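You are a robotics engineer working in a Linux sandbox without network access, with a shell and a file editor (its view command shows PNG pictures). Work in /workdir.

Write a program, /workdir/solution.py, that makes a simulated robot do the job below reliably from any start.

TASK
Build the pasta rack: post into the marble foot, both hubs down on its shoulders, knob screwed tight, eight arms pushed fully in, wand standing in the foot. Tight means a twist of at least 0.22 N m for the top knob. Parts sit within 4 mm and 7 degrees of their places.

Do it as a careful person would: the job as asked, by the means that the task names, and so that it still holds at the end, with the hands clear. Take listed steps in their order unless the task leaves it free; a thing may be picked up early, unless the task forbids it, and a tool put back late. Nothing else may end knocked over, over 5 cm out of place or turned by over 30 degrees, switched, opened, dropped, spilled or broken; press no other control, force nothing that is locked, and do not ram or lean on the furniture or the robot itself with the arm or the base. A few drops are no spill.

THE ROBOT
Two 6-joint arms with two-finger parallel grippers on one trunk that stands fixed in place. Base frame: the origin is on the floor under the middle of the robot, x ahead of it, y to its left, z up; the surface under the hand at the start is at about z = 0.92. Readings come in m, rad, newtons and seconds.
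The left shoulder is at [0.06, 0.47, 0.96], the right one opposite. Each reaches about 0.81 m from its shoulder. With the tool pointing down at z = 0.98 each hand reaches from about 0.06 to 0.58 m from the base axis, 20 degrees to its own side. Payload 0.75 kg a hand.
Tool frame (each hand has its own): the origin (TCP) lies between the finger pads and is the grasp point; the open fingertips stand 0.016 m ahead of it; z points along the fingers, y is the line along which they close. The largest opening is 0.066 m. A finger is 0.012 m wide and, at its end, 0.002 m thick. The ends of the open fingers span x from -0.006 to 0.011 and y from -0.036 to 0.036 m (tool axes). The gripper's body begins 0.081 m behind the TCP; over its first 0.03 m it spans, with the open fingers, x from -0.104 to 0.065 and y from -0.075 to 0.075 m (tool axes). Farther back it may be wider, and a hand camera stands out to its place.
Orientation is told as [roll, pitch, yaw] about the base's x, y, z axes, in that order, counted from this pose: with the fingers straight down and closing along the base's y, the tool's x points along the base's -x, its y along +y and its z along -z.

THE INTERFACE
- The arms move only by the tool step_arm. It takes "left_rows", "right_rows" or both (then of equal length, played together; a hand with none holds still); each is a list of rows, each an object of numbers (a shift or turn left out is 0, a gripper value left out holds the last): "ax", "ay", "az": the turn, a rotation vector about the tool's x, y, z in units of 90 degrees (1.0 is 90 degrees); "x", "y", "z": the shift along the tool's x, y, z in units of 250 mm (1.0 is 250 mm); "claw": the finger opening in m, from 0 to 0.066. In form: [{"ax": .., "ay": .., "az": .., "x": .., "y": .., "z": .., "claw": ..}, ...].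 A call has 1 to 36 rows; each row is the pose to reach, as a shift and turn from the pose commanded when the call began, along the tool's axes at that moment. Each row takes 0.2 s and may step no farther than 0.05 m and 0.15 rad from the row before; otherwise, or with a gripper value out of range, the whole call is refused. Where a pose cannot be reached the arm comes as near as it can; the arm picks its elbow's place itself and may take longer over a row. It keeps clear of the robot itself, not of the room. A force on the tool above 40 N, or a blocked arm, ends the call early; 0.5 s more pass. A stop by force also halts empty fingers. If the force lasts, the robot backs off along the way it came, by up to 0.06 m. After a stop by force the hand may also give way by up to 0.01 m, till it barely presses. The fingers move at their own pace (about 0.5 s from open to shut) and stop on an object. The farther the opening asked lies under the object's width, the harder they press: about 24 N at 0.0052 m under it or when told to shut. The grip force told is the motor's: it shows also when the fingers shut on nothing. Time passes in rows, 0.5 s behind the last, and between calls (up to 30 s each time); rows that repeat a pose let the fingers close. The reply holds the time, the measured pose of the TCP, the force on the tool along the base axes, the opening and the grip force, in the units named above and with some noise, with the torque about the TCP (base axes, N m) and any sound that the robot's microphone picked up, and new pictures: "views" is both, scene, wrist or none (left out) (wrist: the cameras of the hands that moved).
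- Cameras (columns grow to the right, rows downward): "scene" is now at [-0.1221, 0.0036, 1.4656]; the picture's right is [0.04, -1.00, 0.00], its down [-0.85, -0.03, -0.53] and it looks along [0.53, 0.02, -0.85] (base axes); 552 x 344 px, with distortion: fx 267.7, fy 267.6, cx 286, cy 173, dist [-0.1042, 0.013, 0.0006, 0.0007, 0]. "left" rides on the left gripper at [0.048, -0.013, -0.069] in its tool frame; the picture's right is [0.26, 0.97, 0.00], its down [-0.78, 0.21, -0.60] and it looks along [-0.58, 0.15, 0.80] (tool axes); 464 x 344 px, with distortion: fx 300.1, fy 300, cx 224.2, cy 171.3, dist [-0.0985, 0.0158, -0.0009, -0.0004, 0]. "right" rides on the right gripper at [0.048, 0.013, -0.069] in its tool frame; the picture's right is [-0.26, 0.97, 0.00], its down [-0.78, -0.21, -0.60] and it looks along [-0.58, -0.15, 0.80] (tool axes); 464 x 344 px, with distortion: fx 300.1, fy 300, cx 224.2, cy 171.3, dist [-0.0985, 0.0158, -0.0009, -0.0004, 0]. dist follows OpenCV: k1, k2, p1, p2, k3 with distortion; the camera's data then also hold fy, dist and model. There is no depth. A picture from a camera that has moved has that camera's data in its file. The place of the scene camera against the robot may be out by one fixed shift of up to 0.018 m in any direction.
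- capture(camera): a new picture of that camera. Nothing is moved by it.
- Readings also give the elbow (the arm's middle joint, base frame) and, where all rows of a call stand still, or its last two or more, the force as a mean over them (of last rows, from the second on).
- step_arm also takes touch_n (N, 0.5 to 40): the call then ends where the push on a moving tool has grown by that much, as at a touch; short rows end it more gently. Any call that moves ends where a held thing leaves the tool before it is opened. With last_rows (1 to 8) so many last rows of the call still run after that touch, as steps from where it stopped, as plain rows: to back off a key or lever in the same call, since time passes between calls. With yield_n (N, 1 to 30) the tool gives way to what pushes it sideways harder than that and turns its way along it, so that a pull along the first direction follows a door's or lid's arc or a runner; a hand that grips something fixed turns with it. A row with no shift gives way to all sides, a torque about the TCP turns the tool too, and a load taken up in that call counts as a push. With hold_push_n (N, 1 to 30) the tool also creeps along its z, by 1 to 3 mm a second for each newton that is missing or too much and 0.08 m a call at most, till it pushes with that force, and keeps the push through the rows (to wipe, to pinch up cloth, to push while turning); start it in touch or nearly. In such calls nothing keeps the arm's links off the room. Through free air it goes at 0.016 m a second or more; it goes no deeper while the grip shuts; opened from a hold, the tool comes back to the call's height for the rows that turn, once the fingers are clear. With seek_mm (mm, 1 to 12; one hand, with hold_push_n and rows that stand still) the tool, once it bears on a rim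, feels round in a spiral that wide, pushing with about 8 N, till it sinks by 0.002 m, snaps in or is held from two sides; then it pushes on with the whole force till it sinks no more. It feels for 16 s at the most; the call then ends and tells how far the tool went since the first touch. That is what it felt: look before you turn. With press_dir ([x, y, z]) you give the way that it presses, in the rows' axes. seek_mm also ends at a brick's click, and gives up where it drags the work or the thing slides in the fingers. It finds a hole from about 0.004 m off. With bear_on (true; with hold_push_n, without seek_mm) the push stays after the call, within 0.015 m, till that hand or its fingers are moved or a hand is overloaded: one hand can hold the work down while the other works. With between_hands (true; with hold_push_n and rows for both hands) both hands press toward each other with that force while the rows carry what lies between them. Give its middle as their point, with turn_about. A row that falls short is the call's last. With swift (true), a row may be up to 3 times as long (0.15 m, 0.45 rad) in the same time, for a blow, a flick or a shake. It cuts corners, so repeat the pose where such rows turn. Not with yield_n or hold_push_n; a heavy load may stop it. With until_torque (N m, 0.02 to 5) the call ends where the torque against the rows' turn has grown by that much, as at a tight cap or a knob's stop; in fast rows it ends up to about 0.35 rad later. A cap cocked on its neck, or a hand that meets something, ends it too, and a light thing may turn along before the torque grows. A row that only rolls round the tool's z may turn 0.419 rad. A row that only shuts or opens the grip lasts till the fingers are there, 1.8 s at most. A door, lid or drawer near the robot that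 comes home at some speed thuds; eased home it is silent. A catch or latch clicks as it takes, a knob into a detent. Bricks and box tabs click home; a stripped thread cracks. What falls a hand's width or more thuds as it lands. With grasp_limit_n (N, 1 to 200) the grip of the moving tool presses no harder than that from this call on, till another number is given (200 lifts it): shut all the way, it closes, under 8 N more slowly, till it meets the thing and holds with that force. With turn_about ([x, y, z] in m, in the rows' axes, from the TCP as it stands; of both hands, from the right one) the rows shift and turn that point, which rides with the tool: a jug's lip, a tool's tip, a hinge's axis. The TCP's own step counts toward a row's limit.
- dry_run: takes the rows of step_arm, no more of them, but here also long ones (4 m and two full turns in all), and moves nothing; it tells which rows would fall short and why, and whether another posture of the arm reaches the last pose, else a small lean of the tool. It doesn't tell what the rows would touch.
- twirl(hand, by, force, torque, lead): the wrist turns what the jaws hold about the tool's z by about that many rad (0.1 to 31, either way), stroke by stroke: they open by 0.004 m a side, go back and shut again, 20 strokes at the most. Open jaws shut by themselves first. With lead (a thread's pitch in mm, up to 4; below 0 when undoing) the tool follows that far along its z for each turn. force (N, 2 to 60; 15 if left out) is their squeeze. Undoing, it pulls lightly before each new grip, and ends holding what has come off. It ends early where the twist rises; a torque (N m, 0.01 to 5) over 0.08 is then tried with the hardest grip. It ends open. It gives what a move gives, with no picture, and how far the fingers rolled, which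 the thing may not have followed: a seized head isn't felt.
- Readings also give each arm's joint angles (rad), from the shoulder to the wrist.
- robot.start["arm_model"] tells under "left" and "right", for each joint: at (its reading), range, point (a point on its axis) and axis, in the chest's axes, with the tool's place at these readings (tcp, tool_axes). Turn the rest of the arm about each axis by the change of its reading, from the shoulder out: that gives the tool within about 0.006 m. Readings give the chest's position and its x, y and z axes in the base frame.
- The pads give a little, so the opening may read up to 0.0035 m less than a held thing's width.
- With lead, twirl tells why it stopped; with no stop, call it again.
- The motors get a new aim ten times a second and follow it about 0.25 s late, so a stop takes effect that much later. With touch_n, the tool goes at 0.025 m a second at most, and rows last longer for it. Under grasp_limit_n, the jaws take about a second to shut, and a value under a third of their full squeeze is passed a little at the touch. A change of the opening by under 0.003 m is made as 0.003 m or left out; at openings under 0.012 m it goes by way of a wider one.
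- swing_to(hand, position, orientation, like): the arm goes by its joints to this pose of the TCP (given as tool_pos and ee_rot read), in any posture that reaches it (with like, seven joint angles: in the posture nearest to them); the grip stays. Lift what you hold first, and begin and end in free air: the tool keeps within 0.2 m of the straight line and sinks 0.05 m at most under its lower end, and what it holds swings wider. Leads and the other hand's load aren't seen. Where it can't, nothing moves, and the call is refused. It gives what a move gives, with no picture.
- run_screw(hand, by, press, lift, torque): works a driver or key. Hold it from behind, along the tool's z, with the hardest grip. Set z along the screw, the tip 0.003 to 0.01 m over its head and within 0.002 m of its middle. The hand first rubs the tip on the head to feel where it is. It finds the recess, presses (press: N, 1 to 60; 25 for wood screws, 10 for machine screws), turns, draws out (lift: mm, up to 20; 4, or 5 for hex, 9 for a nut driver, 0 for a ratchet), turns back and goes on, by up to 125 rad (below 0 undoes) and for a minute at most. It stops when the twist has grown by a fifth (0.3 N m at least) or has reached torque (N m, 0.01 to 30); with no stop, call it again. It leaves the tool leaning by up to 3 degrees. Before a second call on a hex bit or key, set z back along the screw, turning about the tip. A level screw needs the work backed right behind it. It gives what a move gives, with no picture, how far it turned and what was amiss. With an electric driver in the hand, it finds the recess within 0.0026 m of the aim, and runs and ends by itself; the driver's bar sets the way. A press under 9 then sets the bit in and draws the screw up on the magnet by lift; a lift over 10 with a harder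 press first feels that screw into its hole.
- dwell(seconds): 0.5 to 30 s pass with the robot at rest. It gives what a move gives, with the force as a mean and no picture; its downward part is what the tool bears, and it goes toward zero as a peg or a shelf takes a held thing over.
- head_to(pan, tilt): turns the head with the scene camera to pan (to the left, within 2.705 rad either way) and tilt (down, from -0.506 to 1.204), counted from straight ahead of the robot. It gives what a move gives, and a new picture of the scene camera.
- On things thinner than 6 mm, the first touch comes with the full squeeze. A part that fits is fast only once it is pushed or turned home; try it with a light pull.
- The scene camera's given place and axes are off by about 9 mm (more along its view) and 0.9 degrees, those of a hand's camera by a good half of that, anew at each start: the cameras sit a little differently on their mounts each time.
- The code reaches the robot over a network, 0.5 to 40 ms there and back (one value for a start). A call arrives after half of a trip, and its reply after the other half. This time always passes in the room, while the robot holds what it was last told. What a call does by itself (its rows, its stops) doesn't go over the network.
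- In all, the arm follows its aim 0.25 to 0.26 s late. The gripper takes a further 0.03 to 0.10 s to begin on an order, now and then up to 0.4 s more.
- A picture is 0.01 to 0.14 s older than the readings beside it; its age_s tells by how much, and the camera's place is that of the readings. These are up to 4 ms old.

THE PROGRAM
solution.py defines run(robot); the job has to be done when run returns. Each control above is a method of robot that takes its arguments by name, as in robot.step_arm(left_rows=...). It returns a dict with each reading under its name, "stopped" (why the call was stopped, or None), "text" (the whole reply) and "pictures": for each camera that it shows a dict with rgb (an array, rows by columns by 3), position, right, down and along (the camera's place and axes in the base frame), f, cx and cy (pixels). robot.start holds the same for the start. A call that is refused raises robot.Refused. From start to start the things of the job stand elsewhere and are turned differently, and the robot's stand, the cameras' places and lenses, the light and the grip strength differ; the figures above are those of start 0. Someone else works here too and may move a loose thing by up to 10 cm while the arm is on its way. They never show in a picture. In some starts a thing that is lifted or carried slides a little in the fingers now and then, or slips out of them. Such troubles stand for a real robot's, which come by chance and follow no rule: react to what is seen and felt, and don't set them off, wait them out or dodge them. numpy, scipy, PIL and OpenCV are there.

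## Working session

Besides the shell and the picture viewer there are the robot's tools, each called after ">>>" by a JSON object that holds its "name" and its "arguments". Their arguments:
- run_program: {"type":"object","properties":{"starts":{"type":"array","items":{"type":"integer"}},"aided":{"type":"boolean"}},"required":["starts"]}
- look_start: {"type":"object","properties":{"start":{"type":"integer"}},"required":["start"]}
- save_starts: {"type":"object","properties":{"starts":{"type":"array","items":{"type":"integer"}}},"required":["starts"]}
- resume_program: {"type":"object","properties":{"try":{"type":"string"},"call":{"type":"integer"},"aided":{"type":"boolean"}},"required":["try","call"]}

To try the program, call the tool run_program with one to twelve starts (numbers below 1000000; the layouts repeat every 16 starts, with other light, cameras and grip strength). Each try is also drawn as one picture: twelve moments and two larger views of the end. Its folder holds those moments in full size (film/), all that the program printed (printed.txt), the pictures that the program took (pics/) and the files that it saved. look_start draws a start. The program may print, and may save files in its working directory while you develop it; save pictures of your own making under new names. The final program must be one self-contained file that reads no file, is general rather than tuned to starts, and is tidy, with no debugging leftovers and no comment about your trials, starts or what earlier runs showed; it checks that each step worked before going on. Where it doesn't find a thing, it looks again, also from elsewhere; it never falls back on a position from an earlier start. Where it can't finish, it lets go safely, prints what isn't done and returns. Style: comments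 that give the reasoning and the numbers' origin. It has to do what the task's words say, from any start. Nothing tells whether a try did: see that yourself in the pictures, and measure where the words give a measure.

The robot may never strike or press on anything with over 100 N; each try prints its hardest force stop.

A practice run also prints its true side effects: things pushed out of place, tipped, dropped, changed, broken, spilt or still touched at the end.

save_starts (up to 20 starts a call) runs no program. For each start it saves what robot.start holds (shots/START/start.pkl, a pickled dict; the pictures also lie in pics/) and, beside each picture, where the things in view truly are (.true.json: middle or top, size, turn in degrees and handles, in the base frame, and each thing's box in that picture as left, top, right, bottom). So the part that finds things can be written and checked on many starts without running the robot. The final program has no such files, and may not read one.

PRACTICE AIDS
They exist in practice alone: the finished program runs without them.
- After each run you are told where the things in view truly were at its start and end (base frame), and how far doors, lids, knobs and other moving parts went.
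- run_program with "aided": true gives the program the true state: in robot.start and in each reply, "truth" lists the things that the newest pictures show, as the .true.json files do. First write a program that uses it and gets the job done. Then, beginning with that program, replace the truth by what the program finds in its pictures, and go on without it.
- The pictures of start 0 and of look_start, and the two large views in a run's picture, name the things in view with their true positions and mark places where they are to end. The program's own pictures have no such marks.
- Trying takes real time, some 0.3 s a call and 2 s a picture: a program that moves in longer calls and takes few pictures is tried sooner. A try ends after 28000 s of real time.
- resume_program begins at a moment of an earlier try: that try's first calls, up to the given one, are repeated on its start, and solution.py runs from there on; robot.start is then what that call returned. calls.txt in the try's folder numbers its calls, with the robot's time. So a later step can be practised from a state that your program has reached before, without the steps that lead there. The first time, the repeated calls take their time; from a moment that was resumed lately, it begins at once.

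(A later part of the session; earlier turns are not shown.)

```bash
cd /workdir && for r in 010 011 012 013 014 015 016 017; do echo "=== $r"; awk '/^def fetch_aided|^def truth_now|^def setup/{f=1} f' runs/${r}_start0/solution.py | awk '/^def (run|insert|fit|put|stroke|rod)/{g=1} g' | tail -48; done
```

```text
=== 010
def run(robot):
    R,H,w,s=setup(robot)
    w.pale.play=w.pale.play
    part,seat=w.post,s.post
    c=H.fetch(part,seat); print('held',c.arm.name,c.arm.width,c.arm.grip,R.n)
    F=Fitting(H,part,seat,c); F.stage(); F.motion.glide(F.arm,F.tool(36*MM))
    print('seen',[t.name for t in F.watch(0.3*MM)],mmdeg(F.error()))
    F.line_up(31*MM,0.3*MM); print(mmdeg(F.error()),F.arm.force)
    print('seen',[t.name for t in F.watch(0.3*MM,1)],mmdeg(F.error()))
    F.line_up(31*MM,0.3*MM); print(mmdeg(F.error()),F.arm.force)
    save_state(H,'a')
    for h in(28,25,22,18,14,10,6,2,-2,-6):
        lag=F.advance(h*MM); print(h,round(lag/MM,1),mmdeg(F.error()),F.arm.force,F.arm.width)
        if lag>8*MM: break
    H.eyes.look(F.eye,[part,w.foot]); print(mmdeg(F.error()))
    F.advance(F.height()); H.let_go(F.arm); part.put(seat.parent,seat.local,spread(0.5,(1,1,1)),spread(0.3,0.3))
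    H.watch(F.eye,part,w.foot,carry(part.pose(),(0,0,0.3)),0.3*MM,2); print(mmdeg(twist_between(seat.local,part.local())))
    save_state(H,'b')
=== 011
def run(robot):
    R,H,w,s=setup(robot,'/workdir/runs/010_start0/state_b.pkl')
    og=H.grasp
    def grasp(arm,part,c):
        print('grasp at',R.n,mmdeg(twist_between(c.tool,arm.pose())),arm.force); og(arm,part,c); print('  width',arm.width,arm.grip)
    H.grasp=grasp
    for part,seat in((w.pale,s.pale),(w.dark,s.dark)):
        c=fetch_aided(H,part,seat); print('held',c.arm.name,c.arm.width,c.arm.grip,R.n)
        save_state(H,part.name[0]+'0')
        F=Fitting(H,part,seat,c); F.stage(); F.motion.glide(F.arm,F.tool(seat.gates[0]+6*MM))
        print('seen',[t.name for t in F.watch(0.3*MM)],mmdeg(F.error()))
        for g in seat.gates:
            F.line_up(g+3*MM,0.4*MM); print('gate',mmdeg(F.error()),F.arm.force)
            if g!=seat.gates[0]:
                print('seen',[t.name for t in F.watch(0.3*MM,1)],mmdeg(F.error()))
                F.line_up(g+3*MM,0.4*MM); print(mmdeg(F.error()),F.arm.force)
            for h in(-2,-7):
                lag=F.advance(g+h*MM); print(h,round(lag/MM,1),mmdeg(F.error()),F.arm.force,F.arm.width)
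        for h in np.r_[np.arange(g/MM-15,0,-12),0,-5]:
            lag=F.advance(h*MM); print(h,round(lag/MM,1),mmdeg(F.error()),F.arm.force,F.arm.width)
            if lag>8*MM: return
        F.advance(F.height()); H.let_go(F.arm); part.put(seat.parent,seat.local,spread(0.5,(1,1,2)),spread(0.3,0.3))
        H.watch(F.eye,part,w.post,part.centre(),0.3*MM,2); print(mmdeg(twist_between(seat.local,part.local())))
        save_state(H,part.name[0]+'1')
=== 012
def run(robot):
    R,H,w,s=setup(robot,'/workdir/runs/011_start0/state_d1.pkl')
    part,seat=w.knob,s.knob
    c=fetch_aided(H,part,seat); print('held',c.arm.name,c.arm.width,c.arm.grip,R.n, part.local())
    save_state(H,'k0')
    F=Fitting(H,part,seat,c); F.stage(); 
    # see the underside
    q=H.viewpoints(F.eye,carry(part.pose(),(0,0,0)),(0.13,0.16),400); zs=np.array([H.eyes.viewpoint(F.eye,x)[0][2,3] for x in q]); H.go(F.eye,q[zs.argmin()],WIDE_OPEN); H.eyes.look(F.eye,[part])
    F.motion.glide(F.arm,F.tool(seat.gates[0]+6*MM))
    print('seen',[t.name for t in F.watch(0.3*MM)],mmdeg(F.error()))
    g=seat.gates[0]
    F.line_up(g+3*MM,0.4*MM); print('gate',mmdeg(F.error()),F.arm.force)
    for h in(12,9,6,3,0,-3):
        lag=F.advance(h*MM); print(h,round(lag/MM,1),mmdeg(F.error()),F.arm.force,F.arm.width)
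        if lag>4*MM: break
    H.eyes.look(F.eye,[part]); print(mmdeg(F.error()))
    save_state(H,'k1')
=== 013
def run(robot):
    R,H,w,s=setup(robot,'/workdir/runs/012_start0/state_k1.pkl')
    part,seat=w.knob,s.knob; arm=part.parent; M=H.motion; S=Screwing(H,part,seat)
    base=seat.parent.pose()@seat.local
    def swing(grip,angles,h,**kw):
        path=[arm.q]
        for a in angles: path.append(arm.solve_near(shifted(base@turn('z',a)@grip,h*UP),path[-1]))
        assert not np.isnan(path).any()
        M.follow(arm,path[1:],**kw)
    def state(grip):
        K=inverse(base)@arm.pose()@inverse(grip); return heading(K[:3,0]),K[:3,3]
    grip=inverse(part.local()); a0,p=state(grip)
    arc=S.arc(arm,grip,[0.003]); print(a0/DEG,arc[0][0]/DEG,arc[-1][0]/DEG)
    span=(a0-arc[-1][0])%(2*np.pi)
    swing(grip,np.linspace(a0,a0-span,12)[1:],0.003,hold=2,learn=0); print('first',span/DEG,state(grip),arm.moment)
    M.glide(arm,shifted(base@turn('z',a0-span)@grip,state(grip)[1][2]*UP),learn=0)
    part.put(seat.parent,seat.local@pose(0.006*UP),spread((.3,.3,1),(.5,.5,.1)),spread((.1,.1,1),.1)); H.let_go(arm)
    eye=H.other(arm)
    print(H.eyes.look(eye,[part]),mmdeg(twist_between(seat.local,part.local())))
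    grip=grips(33.5,50,[((0,0,27),4,slanted(70),(0,1,0),0)]).poses[0]
    arc=S.arc(arm,grip,[0,0.006]); A=np.array([a for a,q in arc]); h=0.006; print(len(A))
    H.go(arm,H.posture(arm,shifted(base@turn('z',A[0])@grip,h*UP)@BACK,arc[0][1]),0.05,shoo=False)
    M.glide(arm,shifted(base@turn('z',A[0])@grip,h*UP))
    save_state(H,'k2')
    for k in range(30):
        M.settle(arm,shifted(base@turn('z',A[0])@grip,h*UP),1.2*MM,tries=3)
        M.fingers(arm,0,4); a1,p1=state(grip); m1=arm.moment[2]; wd=arm.width
        swing(grip,A[1:],h-0.001,hold=2,learn=0); a2,p2=state(grip); m2=arm.moment[2]; w2=arm.width
        M.fingers(arm,0.046,3); a3,p3=state(grip); m3=arm.moment[2]
        swing(grip,A[::-2].tolist()[1:]+[A[0]],h,hold=1)
        H.eyes.look(eye,[part],(1,3)); h=twist_between(seat.local,part.local())[2]
        print(k,'lag',round(wrap(a2-A[-1])/DEG,1),round(wrap(a3-A[-1])/DEG,1),p1*1e3,p2*1e3,m1,m2,m3,wd,w2,'h',round(h*1e3,2),R.n)
        if h<0.5*MM and k>3:
            S.n=getattr(S,'n',0)+1
            if S.n>3: break
=== 014
def run(robot):
    R,H,w,s=setup(robot,'/workdir/runs/013_start0/state_k2.pkl'); R.n=346
    part,seat=w.knob,s.knob; arm=H.arms[0]; M=H.motion; S=Screwing(H,part,seat); arm.claw=0.046; M.sync(arm)
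    base=seat.parent.pose()@seat.local
    def swing(grip,angles,h,**kw):
        path=[arm.q]
        for a in angles: path.append(arm.solve_near(shifted(base@turn('z',a)@grip,h*UP),path[-1]))
        assert not np.isnan(path).any()
        M.follow(arm,path[1:],**kw)
    def state(grip):
        K=inverse(base)@arm.pose()@inverse(grip); return heading(K[:3,0]),K[:3,3]
    grip=grips(33.5,50,[((0,0,27),4,slanted(70),(0,1,0),0)]).poses[0]
    arc=S.arc(arm,grip,[0,0.006]); A=np.array([a for a,q in arc]); h=0.001
    print(list(M.reply.keys()))
    for rep in range(3):
        M.settle(arm,shifted(base@turn('z',A[0])@grip,h*UP),0.8*MM,tries=4)
        if rep: M.fingers(arm,0,4)
        out=[]
        for a in A[2::2]:
            swing(grip,[a+4*DEG,a],h,learn=0); a2,p2=state(grip); out.append((wrap(a2-a)/DEG,*(p2*1e3),arm.moment[2],arm.width*1e3,*arm.force))
        print(np.array(out).T); print([t['yaw'] for t in truth_now(H,'right') if t['name']=='top knob'])
        M.fingers(arm,0.046,3); swing(grip,A[::-2].tolist()[1:]+[A[0]],h,hold=1)
=== 015
def run(robot):
    R,H,w,s=setup(robot,'/workdir/runs/013_start0/state_k2.pkl'); R.n=381
    M=H.motion; arm=H.arms[0]; arm.claw=0.046; M.sync(arm); w.knob.put(w.post,s.knob.local,spread(1,1),spread(.1,.1)); H.let_go(arm)
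    save_state(H,'r')
    part=w.rods[4]; holes=[s.rod(w.pale,k) for k in range(4)]
    seat=min(holes,key=lambda z:(z.parent.pose()@z.local)[1,3])
    c=H.fetch(part,seat); print('held',c.arm.name,c.arm.width,c.arm.grip,R.n, part.local()[:3]*1000)
    F=Fitting(H,part,seat,c); F.stage(); g=seat.gates[0]
    F.motion.glide(F.arm,F.tool(g+6*MM))
    print('seen',[t.name for t in F.watch(0.3*MM)],mmdeg(F.error()))
    F.line_up(g+3*MM,0.4*MM); print('gate',mmdeg(F.error()),F.arm.force)
    save_state(H,'r1'); p0=w.pale.pose()
    for h in np.arange(20,-22,-3):
        lag=F.advance(h*MM); r=H.eyes.look(F.eye,[part,w.pale,w.post],(1,3))
        print(h,round(lag/MM,1),mmdeg(F.error()),F.arm.force,len(r),mmdeg(twist_between(p0,w.pale.pose())),M.reply['text'][-60:] if 'ound' in M.reply['text'] else '')
        if norm(twist_between(p0,w.pale.pose())[:3])>9*MM: break
    save_state(H,'r2')
=== 016
def run(robot):
    R,H,w,s=setup(robot,'/workdir/runs/015_start0/state_r.pkl')
    M=H.motion
    part=w.rods[4]; holes=[s.rod(w.pale,k) for k in range(4)]
    seat=min(holes,key=lambda z:(z.parent.pose()@z.local)[0,3])
    c=H.fetch(part,seat); print('held',c.arm.name,c.arm.width,c.arm.grip,R.n, part.local()[:3]*1000)
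    F=Fitting(H,part,seat,c); F.stage(); g=seat.gates[0]; print('tip',F.tip()*1e3)
    F.motion.glide(F.arm,F.tool(g+6*MM))
    H.eyes.look(F.arm,[part,w.pale]); print(mmdeg(F.error()))
    print('seen',[t.name for t in F.watch(0.3*MM)],mmdeg(F.error()))
    F.line_up(g+3*MM,0.4*MM); H.eyes.look(F.arm,[part,w.pale]); print('gate',mmdeg(F.error()),F.arm.force)
    F.line_up(g+3*MM,0.4*MM); print('gate',mmdeg(F.error()),F.arm.force)
    save_state(H,'r1'); p0=w.pale.pose()
    for h in np.arange(20,-22,-3):
        lag=F.advance(h*MM); r=H.eyes.look(F.eye,[part,w.pale,w.post],(1,3)); H.eyes.look(F.arm,[part,w.pale],(1,3))
        print(h,round(lag/MM,1),mmdeg(F.error()),F.arm.force,len(r),mmdeg(twist_between(p0,w.pale.pose())),M.reply['text'][-60:] if 'ound' in M.reply['text'] else '')
        if norm(twist_between(p0,w.pale.pose())[:3])>12*MM: break
    save_state(H,'r2')
=== 017
def run(robot):
    R,H,w,s=setup(robot,'/workdir/runs/016_start0/state_r1.pkl')
    M=H.motion
    part=w.rods[4]; holes=[s.rod(w.pale,k) for k in range(4)]
    seat=min(holes,key=lambda z:(z.parent.pose()@z.local)[0,3])
    arm=part.parent
    tools=(seat.parent.pose()@seat.local)@part.alike@inverse(part.local())
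    tool=tools[norm(twist_between(arm.pose(),tools)[:,3:]).argmin()]
    F=Fitting(H,part,seat,Choice(0,arm,None,0,tool,arm.q))
    w.post.play=adjoint(pose(0.028*UP))@np.diag(spread((.1,.1,.05),(.5,.5,.3))**2)@adjoint(pose(0.028*UP)).T
    print(arm.q)
    def look():
        m,c=H.belief.mean.copy(),H.belief.cov.copy(); p0=w.pale.pose()
        w.post.loosen(2); part.loosen(0.5); r=H.eyes.look(F.eye,[w.pale,part,w.post],(0,))
        out=(len(r),mmdeg(F.error()),mmdeg(twist_between(p0,w.pale.pose())))
        H.belief.mean,H.belief.cov=m,c; return out
    h=21.5
    for k in range(40):
        q=arm.q.copy(); M.glide(arm,F.tool(h*MM),hold=1,learn=0.3); e=F.error()
        print(h,mmdeg(e),M.ways[arm],np.round((arm.q-q)*1e3),arm.force,*(look() if h<20 else ()))
        if norm(e[:2])<0.9*MM: h-=2.5
        if h<-14: break
```

```bash
cd /workdir && for r in 011 012 015 016 017; do echo "=== $r"; cut -c1-220 runs/${r}_start0/printed.txt | tail -45; done
```

```text
=== 011
[state p0 at call 78, t=127]
seen ['pale hub', 'post'] [  1.2   0.8 109.7  -0.6   0.8   0.4]
gate [  0.   -0.3 110.4  -0.3   0.   -0. ] [ -2.3 -11.4  -6.5]
-2 2.8 [ -0.1  -0.  108.8   0.3  -0.   -0. ] [ 4.5 11.3  3.8] 0.0292
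-7 -0.6 [  0.1   1.2 100.4   0.    0.1   0.2] [ 2.3 13.2  3.6] 0.0292
gate [-0.1  0.4 96.8 -0.2  0.1  0.1] [-0.5  3.4  3.5]
seen ['pale hub', 'post'] [ 0.2  1.1 96.1 -0.3  0.1  0.2]
[ 0.2 -0.2 97.2 -0.1 -0.1 -0. ] [0.  0.8 3.3]
-2 -0.8 [ 0.2  0.8 91.2  0.1  0.   0.2] [ 1.8 12.   1.4] 0.0292
-7 -0.4 [ 0.2  0.8 86.6  0.2  0.2  0.2] [ 3.2 13.   3.5] 0.0292
gate [-0.3  0.1 68.5 -0.1  0.2 -0. ] [ -0.8 -10.8  -5. ]
seen ['pale hub', 'post'] [-0.4  0.3 69.5 -0.   0.   0. ]
[-0.  -0.1 69.1  0.2  0.1 -0. ] [0.  3.1 3.9]
-2 0.5 [ 0.3  0.7 63.5  0.2  0.1 -0. ] [0.2 1.5 4.7] 0.0292
-7 -0.6 [ 0.1  0.2 57.4  0.   0.3  0. ] [ 1.9 12.4  2. ] 0.0292
50.0 0.2 [ 0.5 -0.1 50.2 -0.1  0.1  0. ] [1.2 1.1 3.6] 0.0292
38.0 0.1 [-0.4  0.2 38.1  0.   0.2 -0.1] [1.4 1.4 3.3] 0.0292
26.0 -0.2 [-0.3  0.2 25.8  0.   0.2 -0.1] [0.2 1.5 2.5] 0.0292
14.0 0.2 [ 0.2 -0.3 14.2  0.   0.1 -0.3] [0.8 1.3 1.8] 0.0292
2.0 -1.0 [-0.2  0.3  1.   0.2  0.2  0. ] [-0.2  1.1  1.9] 0.0292
0.0 0.7 [-0.2  0.3  0.7  0.   0.1  0.1] [0.2 2.4 3.7] 0.0292
-5.0 5.5 [-0.1 -0.3  0.5  0.  -0.6  0. ] [1.4 2.8 6.3] 0.0292
[-0.3 -0.   0.1 -0.1 -0.2  0.1]
[state p1 at call 134, t=212]
grasp at 141 [ 0.4 -0.7 -0.5 -0.1 -0.1  0.1] [ 1.4 -0.5  3.5]
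  width 0.0634 24.5
grasp at 150 [-0.6  0.1  0.4 -0.2 -0.1  0. ] [ -1.6 -12.3  -2.7]
  width 0.0292 23.7
held right 0.0292 23.9 153
[state d0 at call 153, t=250]
seen ['post', 'dark hub'] [-0.2  1.2 49.9 -0.1  0.7  0.7]
gate [-0.7  0.  47.5  0.2 -0.3 -0.2] [-0.8 -0.1  1.2]
-2 -0.3 [-0.4  0.5 40.7  0.4  0.   0.2] [ 2.7 14.7  3.3] 0.0292
-7 -0.6 [-0.   0.2 35.4  0.3  0.   0.1] [0.2 2.8 3.4] 0.0292
gate [ 0.   0.2 31.1  0.2  0.1  0. ] [0.6 2.2 4.2]
seen ['post', 'dark hub'] [ 0.4  0.2 29.4  0.2  0.2  0. ]
[ 0.   0.1 32.7  0.  -0.2  0. ] [0.6 1.6 3.2]
-2 -0.4 [ 0.   0.3 26.6 -0.   0.2  0. ] [ 3.  12.7  4. ] 0.0292
-7 1.4 [ 0.1  0.  23.4  0.   0.2 -0. ] [ 2.4 11.   2.5] 0.0292
14.0 1.8 [-0.1  0.  15.8  0.   0.1 -0. ] [ 3.4 12.3  2.6] 0.0292
2.0 -0.0 [ 1.1  0.2  2.  -0.2  0.   0.3] [-0.4  3.9  3.6] 0.0292
0.0 0.3 [ 1.2  0.1  0.3 -0.4  0.2  0.3] [1.4 1.9 5.4] 0.0292
-5.0 5.2 [ 0.8  0.4  0.2 -1.  -0.3  0.2] [2.6 6.1 8.7] 0.0292
[-0.1  0.   0.1 -0.4  0.3  0.1]
[state d1 at call 192, t=318]
=== 012
held left 0.0304 24.2 198 [[-0.    0.5  -0.87  0.02]
 [ 1.   -0.    0.   -0.  ]
 [ 0.   -0.87 -0.5   0.02]
 [ 0.    0.    0.    1.  ]]
[state k0 at call 198, t=331]
seen ['knob', 'post'] [-1.1 -0.1 17.1  0.5 -0.  -0. ]
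gate [-1.  -0.6 14.3  0.5  0.1 -0.4] [ -8.3  10.3 -11.4]
12 2.0 [ 0.7  0.4 14.  -0.3 -0.2  0.1] [  8.2 -11.3   9.8] 0.0302
9 2.5 [ 0.5  0.5 11.5 -0.4 -0.2  0.1] [  9.8 -11.8  10.6] 0.0302
6 1.6 [ 0.5  0.5  7.6 -0.4 -0.   0.1] [  8.7 -11.7  11. ] 0.0302
3 3.6 [ 0.4  0.6  6.6 -0.6 -0.1  0.2] [  9.3 -11.5  10.7] 0.0302
0 6.4 [ 0.   1.4  6.4 -0.8 -0.1  0.2] [  9.2 -10.6  10.7] 0.0302
[ 0.   1.8  6.6 -0.9 -0.1  0.2]
[state k1 at call 223, t=373]
=== 015
[state r at call 384, t=820]
held right 0.0073 23.9 391 [[   -0.35    -0.   -1000.      -0.72]
 [    0.    1000.      -0.       0.  ]
 [ 1000.      -0.      -0.35     3.75]]
seen ['rod4', 'pale hub'] [-3.  -1.7 26.3  1.9 -0.   0.3]
gate [-0.2  0.3 23.  -0.1 -0.1  0.1] [5.  8.9 4.1]
[state r1 at call 404, t=872]
20 0.9 [ 1.2 -0.5 20.4 -0.   0.4 -0. ] [-3.1 -7.9 -4.5] 3 [-0.1 -0.5  0.2  0.1  0.1  0.4] 
17 1.4 [ 1.2  0.1 21.7 -0.   1.1 -0.2] [-3.5 -9.5 -5. ] 3 [-0.6  2.7  0.2 -0.8  0.1  0.3] 
14 3.0 [ 0.7  0.1 24.4 -0.7  1.6 -0.4] [ -3.7 -11.2  -4.3] 3 [ 0.1  9.8 -0.1 -2.1 -0.2 -0.6] 
[state r2 at call 410, t=876]
=== 016
held left 0.0097 23.9 401 [[    1.16     0.48 -1000.      18.41]
 [  382.68  -923.88    -0.       0.  ]
 [ -923.88  -382.68    -1.26     4.7 ]]
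tip [88.41  0.    4.78]
[ 1.9  1.2 26.4 -0.1  0.3 -0.1]
seen ['rod4', 'pale hub'] [ 0.1  3.5 25.4  0.3  0.6  0.2]
gate [-0.3 -0.1 23.4 -0.1  0.1 -0. ] [-2.9  6.3  1.2]
gate [-0.3 -0.1 23.4 -0.1  0.1 -0. ] [-2.9  6.3  1.2]
[state r1 at call 415, t=890]
20 1.9 [ 0.1  0.6 22.5  0.5 -0.   0.1] [-5.   5.9  1.5] 3 [ 0.3  0.1 -0.1  0.2 -0.1  0.9] 
17 2.3 [ 2.2  2.5 22.   0.9  0.3  0.1] [-4.8  6.9  0.6] 3 [ 3.2  0.5 -0.4  0.4  0.5  1.4] 
14 3.3 [ 1.9  2.3 24.7 -0.9  1.7  0.3] [-1.1 -2.3 -6.6] 3 [10.7  1.  -0.2  0.3  2.5  0. ] 
11 11.0 [ 0.1  3.3 24.7  2.1  1.   0.6] [-4.9 -2.  -6.4] 3 [12.8 -0.6 -0.7  0.9  3.   0.1] 
[state r2 at call 427, t=897]
=== 017
[ 1.1   0.16  1.99 -0.16 -0.93 -1.29]
21.5 [-0.1  0.5 23.1  0.   0.2 -0. ] [-1.  1. -1. -1. -1.  1.] [-2.  2. -1. -5. -1.  2.] [-5.   6.9  0.4]
19.0 [ 0.8  0.7 20.4 -0.   0.2 -0.2] [-1.  1. -1. -1. -1.  1.] [-7.  2. -2. -7.  0.  7.] [-4.   7.1  1.1] 3 [ 0.5  0.7 20.2  0.8  0.2 -0.2] [-0.   0.2 -0.1 -0.  -0.   0.9]
19.0 [-0.1  0.3 18.5  0.2 -0.3  0.2] [-1. -1. -1. -1. -1.  1.] [-5. -1. -1. -5. -5. 14.] [ 0.7 -0.7 -5.2] 3 [-0.2 -0.1 18.2  0.9 -0.4  0.1] [-0.1  0.4 -0.  -0.  -0.1  1. ]
16.5 [-1.   0.5 18.1  0.3  0.   0.2] [-1. -1. -1. -1.  1.  1.] [ -4.   0.  -1. -10.  -1.   3.] [-0.1 -1.5 -5.6] 3 [-0.9  0.1 18.7  0.8  0.2  0.1] [ 0.9  0.5 -0.  -0.1  0.2  0.8]
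16.5 [-1.4  0.2 17.5  0.1  0.1  0.2] [-1. -1.  1.  1.  1. -1.] [-0. -1. -0.  2.  3. -4.] [ 2.6 -7.1 -2.9] 3 [-1.3  0.5 18.9  0.4  0.6  0. ] [ 1.7  0.6 -0.  -0.1  0.5  0.4]
16.5 [-0.   0.3 16.2  0.2  0.2 -0. ] [-1.  1.  1.  1.  1. -1.] [-5.  2.  1. -7. -0.  4.] [-0.1 -0.2  2.6] 3 [ 0.   0.3 17.   1.   0.4 -0.1] [ 0.8  0.3  0.  -0.   0.2  0.9]
14.0 [ 0.5  0.3 14.2 -0.1 -0.2 -0.1] [-1.  1. -1.  1.  1.  1.] [-2.  1. -2.  5.  3.  2.] [-3.9  7.3  0.4] 3 [ 0.5 -0.  13.6  0.7 -0.4 -0.1] [-0.5  0.2 -0.   0.  -0.2  1.1]
11.5 [ 0.5  0.4 12.7  0.   0.   0.2] [-1.  1. -1. -1. -1.  1.] [ -5.   5.  -1.  -7. -11.   3.] [-3.9  5.9  1.8] 3 [ 0.6 -0.3 12.9  0.5 -0.1  0.2] [ 0.2  0.1 -0.  -0.   0.   1. ]
9.0 [ 0.1  0.1  9.4  0.1 -0.  -0.1] [-1. -1. -1. -1.  1.  1.] [-10.  -3.  -2. -14.   8.  14.] [ 0.9 -1.  -6.6] 3 [ 0.2 -0.5  9.   0.6 -0.3 -0.1] [-0.3  0.3 -0.  -0.  -0.1  0.9]
6.5 [0.4 0.3 6.6 0.2 0.1 0.1] [-1.  1. -1. -1. -1.  1.] [ -9.   5.  -3. -12.  -8.   9.] [-4.5  7.3  0. ] 3 [ 0.5 -0.3  6.7  0.9 -0.1  0.1] [ 0.1  0.1 -0.   0.  -0.   1.1]
4.0 [ 0.4  0.4  3.9 -0.1 -0.1  0. ] [-1. -1. -1. -1.  1.  1.] [-3.  1. -4.  3.  5.  2.] [ 0.8 -0.8 -6.1] 3 [ 0.4 -0.4  4.1  0.6 -0.3  0. ] [ 0.2  0.2 -0.  -0.   0.   1.1]
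1.5 [-0.3  0.1  1.9 -0.  -0.  -0.1] [-1. -1. -1. -1.  1.  1.] [ -7.  -1.  -2. -10.   3.   7.] [ 0.  -0.9 -7.3] 3 [-0.1 -0.5  2.5  0.7 -0.  -0.1] [ 0.6  0.3 -0.  -0.   0.2  1.3]
-1.0 [ 0.1  0.3 -0.5  0.2  0.1  0.1] [-1.  1. -1. -1. -1.  1.] [ -9.   5.  -2. -12.  -9.   9.] [-4.9  7.2  0.9] 3 [ 0.3 -0.1  1.   0.5  0.4  0.1] [ 1.6  0.1 -0.   0.   0.4  0.8]
-3.5 [-0.1 -0.1 -3.5  0.2  0.  -0.2] [-1. -1. -1. -1.  1.  1.] [-8. -2. -1. -9.  7. 10.] [ 0.  -0.4 -4.6] 3 [ 0.4 -0.3  1.1  0.1  1.1 -0.2] [ 4.7  0.2 -0.1 -0.   1.3  0.5]
-6.0 [-0.6 -0.2 -5.2 -0.   0.  -0.1] [-1.  1. -1. -1. -1.  1.] [-3.  1. -3.  0.  1.  0.] [-5.5  5.4  0. ] 3 [-0.1 -0.2  1.1 -0.3  1.5 -0.2] [ 6.3  0.4 -0.1 -0.1  1.7  0.2]
-8.5 [-0.6  0.1 -5.7  0.2  0.2 -0.2] [-1.  1. -1. -1. -1.  1.] [-4.  1. -1. -9. -0.  5.] [-5.8  5.8  0.2] 3 [-0.1 -0.1  0.8 -0.2  2.  -0.3] [ 6.9  0.4 -0.1 -0.1  1.9  0.1]
-11.0 [-0.9  0.9 -6.6  0.5  0.2  0.1] [-1.  1. -1. -1. -1.  1.] [-5.  4. -4. -9. -7.  9.] [-7.1  4.5  1.7] 3 [-0.3  0.   1.  -0.1  2.1  0.2] [ 7.8 -0.3 -0.2  0.1  2.2  0.1]
-11.0 [-0.9  1.6 -6.8  0.6  0.3  0.1] [-1.  1. -1.  1. -1.  1.] [-2.  3. -2. -6. -3.  2.] [-8.6  5.7  2. ] 3 [-0.4  0.2  1.1 -0.   2.4  0.3] [ 8.2 -0.7 -0.2  0.2  2.2  0. ]
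-11.0 [-0.9  1.4 -7.2  0.6  0.2 -0.1] [-1. -1.  1.  1.  1. -1.] [-1. -3.  0. -1.  7.  4.] [ 1.1 -9.7 -3.5] 3 [-0.3  0.1  1.  -0.5  2.3  0.1] [ 8.5 -0.6 -0.2  0.2  2.3 -0.3]
-11.0 [-1.1  0.9 -7.7  0.5  0.4  0.2] [-1.  1.  1.  1. -1. -1.] [-1.  3.  1.  1. -9. -6.] [-3.4 -2.5  3.2] 3 [-0.4  0.1  1.1 -0.3  2.7  0.2] [ 9.4 -0.1 -0.2  0.1  2.6 -0. ]
-11.0 [-1.1  0.1 -8.3  0.2  0.3  0.2] [-1. -1.  1.  1.  1. -1.] [ 1. -2.  2.  7.  2. -5.] [ 1.  -8.5 -1.7] 3 [-0.6  0.1  1.  -0.1  2.7  0.1] [ 9.5  0.4 -0.2 -0.1  2.6  0.2]
-11.0 [-1.1  0.5 -7.6  0.4  0.1  0.2] [-1.  1. -1.  1.  1.  1.] [ 0. -1. -0. -3.  0.  7.] [-8.1  4.6  0. ] 3 [-0.4  0.   1.3 -0.3  2.4  0.1] [ 9.2  0.3 -0.2 -0.   2.5 -0.1]
-11.0 [-0.9  1.  -8.2  0.4  0.1  0.1] [-1.  1. -1.  1.  1. -1.] [-0.  2. -2.  0.  1. -0.] [-9.7  5.8 -0.8] 3 [-0.3  0.   1.  -0.2  2.4  0.2] [ 9.3 -0.1 -0.2  0.1  2.6  0.1]
-11.0 [-1.   1.  -8.4  0.3  0.3  0.1] [-1.  1.  1.  1.  1. -1.] [-0.  1. -1. -1.  0. -3.] [-5.5 -2.9  4.5] 3 [-0.4  0.1  0.8 -0.5  2.7  0.2] [ 9.5 -0.1 -0.2  0.1  2.6 -0.1]
-11.0 [-0.7  0.1 -8.8  0.2  0.1 -0.1] [-1. -1.  1.  1.  1.  1.] [-1. -5.  4. -0.  6.  3.] [ 0.2 -9.9 -3.5] 3 [-0.  -0.5  0.6 -0.7  2.4 -0.2] [ 9.5  0.5 -0.2 -0.1  2.6 -0. ]
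-13.5 [-1.   1.3 -8.8  0.7  0.3 -0.1] [-1.  1. -1. -1. -1.  1.] [ -5.   3.  -4. -16.  -5.  11.] [-10.6   4.6   0.3] 3 [-0.3 -0.1  0.6 -0.1  2.6  0. ] [ 9.7 -0.  -0.2  0.1  2.7  0.2]
-13.5 [-1.   1.7 -9.3  0.7  0.3  0. ] [-1.  1. -1.  1. -1. -1.] [-1.  2. -2.  0. -2.  0.] [-10.9   5.4   1.6] 3 [-0.3  0.   0.7 -0.4  2.8  0.2] [10.3 -0.2 -0.2  0.1  2.8 -0.1]
-13.5 [ -1.4   0.8 -11.5   0.2   0.4   0.2] [-1.  1.  1.  1.  1. -1.] [ -1.   1.  -1.  10.  -0. -11.] [-5.7 -1.4  3.9] 3 [-0.8  0.4  1.  -0.2  3.6  0.1] [12.6  0.6 -0.4 -0.1  3.5  0.4]
-13.5 [ -1.7  -0.1 -11.9   0.4  -0.1   0.2] [-1. -1.  1.  1.  1.  1.] [-2. -5.  3. -3.  2. 12.] [ -2.5 -10.1  -1.3] 3 [-1.2  0.8  1.4 -0.1  3.4 -0.2] [13.2  1.4 -0.5 -0.4  3.7 -0.1]
-13.5 [ -1.9  -0.  -11.8   0.4  -0.    0.2] [-1.  1. -1.  1.  1. -1.] [-0. -0. -0. -1.  0.  0.] [-9.8  4.7  1.7] 3 [-1.3  1.   1.5  0.1  3.4 -0.2] [13.3  1.4 -0.5 -0.4  3.7  0.1]
-13.5 [ -1.7   0.3 -12.1   0.4  -0.    0.2] [-1.  1. -1.  1.  1. -1.] [-0.  2. -1.  1. -0. -1.] [-9.8  5.2  2.8] 3 [-1.1  0.5  1.4 -0.3  3.4 -0.1] [13.5  1.3 -0.5 -0.3  3.7  0.1]
-13.5 [ -1.3  -0.1 -12.9  -0.1   0.6   0.1] [-1.  1.  1.  1.  1. -1.] [ -0.   3.   0.   3.  -0. -15.] [-6.4 -2.9  3.9] 3 [-0.4 -0.5  1.2 -0.5  4.  -0.2] [14.2  1.4 -0.5 -0.4  3.8  0.8]
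-13.5 [ -1.8  -1.2 -14.4  -0.4   0.1   0.3] [-1. -1.  1.  1.  1.  1.] [-0. -2.  1.  9. -0.  2.] [-2.  -7.6 -1.7] 3 [-1.2  0.6  1.4 -0.1  4.2 -0.3] [15.8  2.3 -0.6 -0.6  4.3  0.7]
-13.5 [ -1.6   1.7 -11.3   0.4   0.7   0.1] [-1.  1. -1. -1.  1.  1.] [  1.   5.  -6. -19.   0.   5.] [-11.7   5.4   1.9] 3 [-0.9  0.5  1.1 -0.3  3.8  0.1] [12.4  0.2 -0.4 -0.   3.4  0.3]
-13.5 [ -1.8   0.6 -13.4   0.1  -0.    0.1] [-1. -1.  1.  1.  1.  1.] [-1. -3.  0.  9.  4.  7.] [-1.  -9.8 -0.8] 3 [-1.2  0.4  1.3 -0.4  3.6 -0.1] [14.5  1.1 -0.6 -0.3  4.   0.4]
-13.5 [-0.4  1.7 -8.3  0.4  0.2  0.2] [ 1.  1.  1.  1. -1. -1.] [ 10.   3.   4.   4.  -7. -10.] [-3.  -1.1  4.8] 3 [ 0.5 -1.   0.6 -1.1  2.2  0.4] [ 9.1 -0.4 -0.2  0.1  2.5  0. ]
-13.5 [-0.7  0.3 -9.7  0.3  0.4 -0.1] [-1. -1.  1. -1.  1.  1.] [-4. -5.  3. -4.  5. -0.] [ -1.9 -10.9  -2.1] 3 [-0.1 -0.5  0.4 -0.7  2.9 -0.2] [10.2  0.6 -0.3 -0.1  2.8 -0.1]
```

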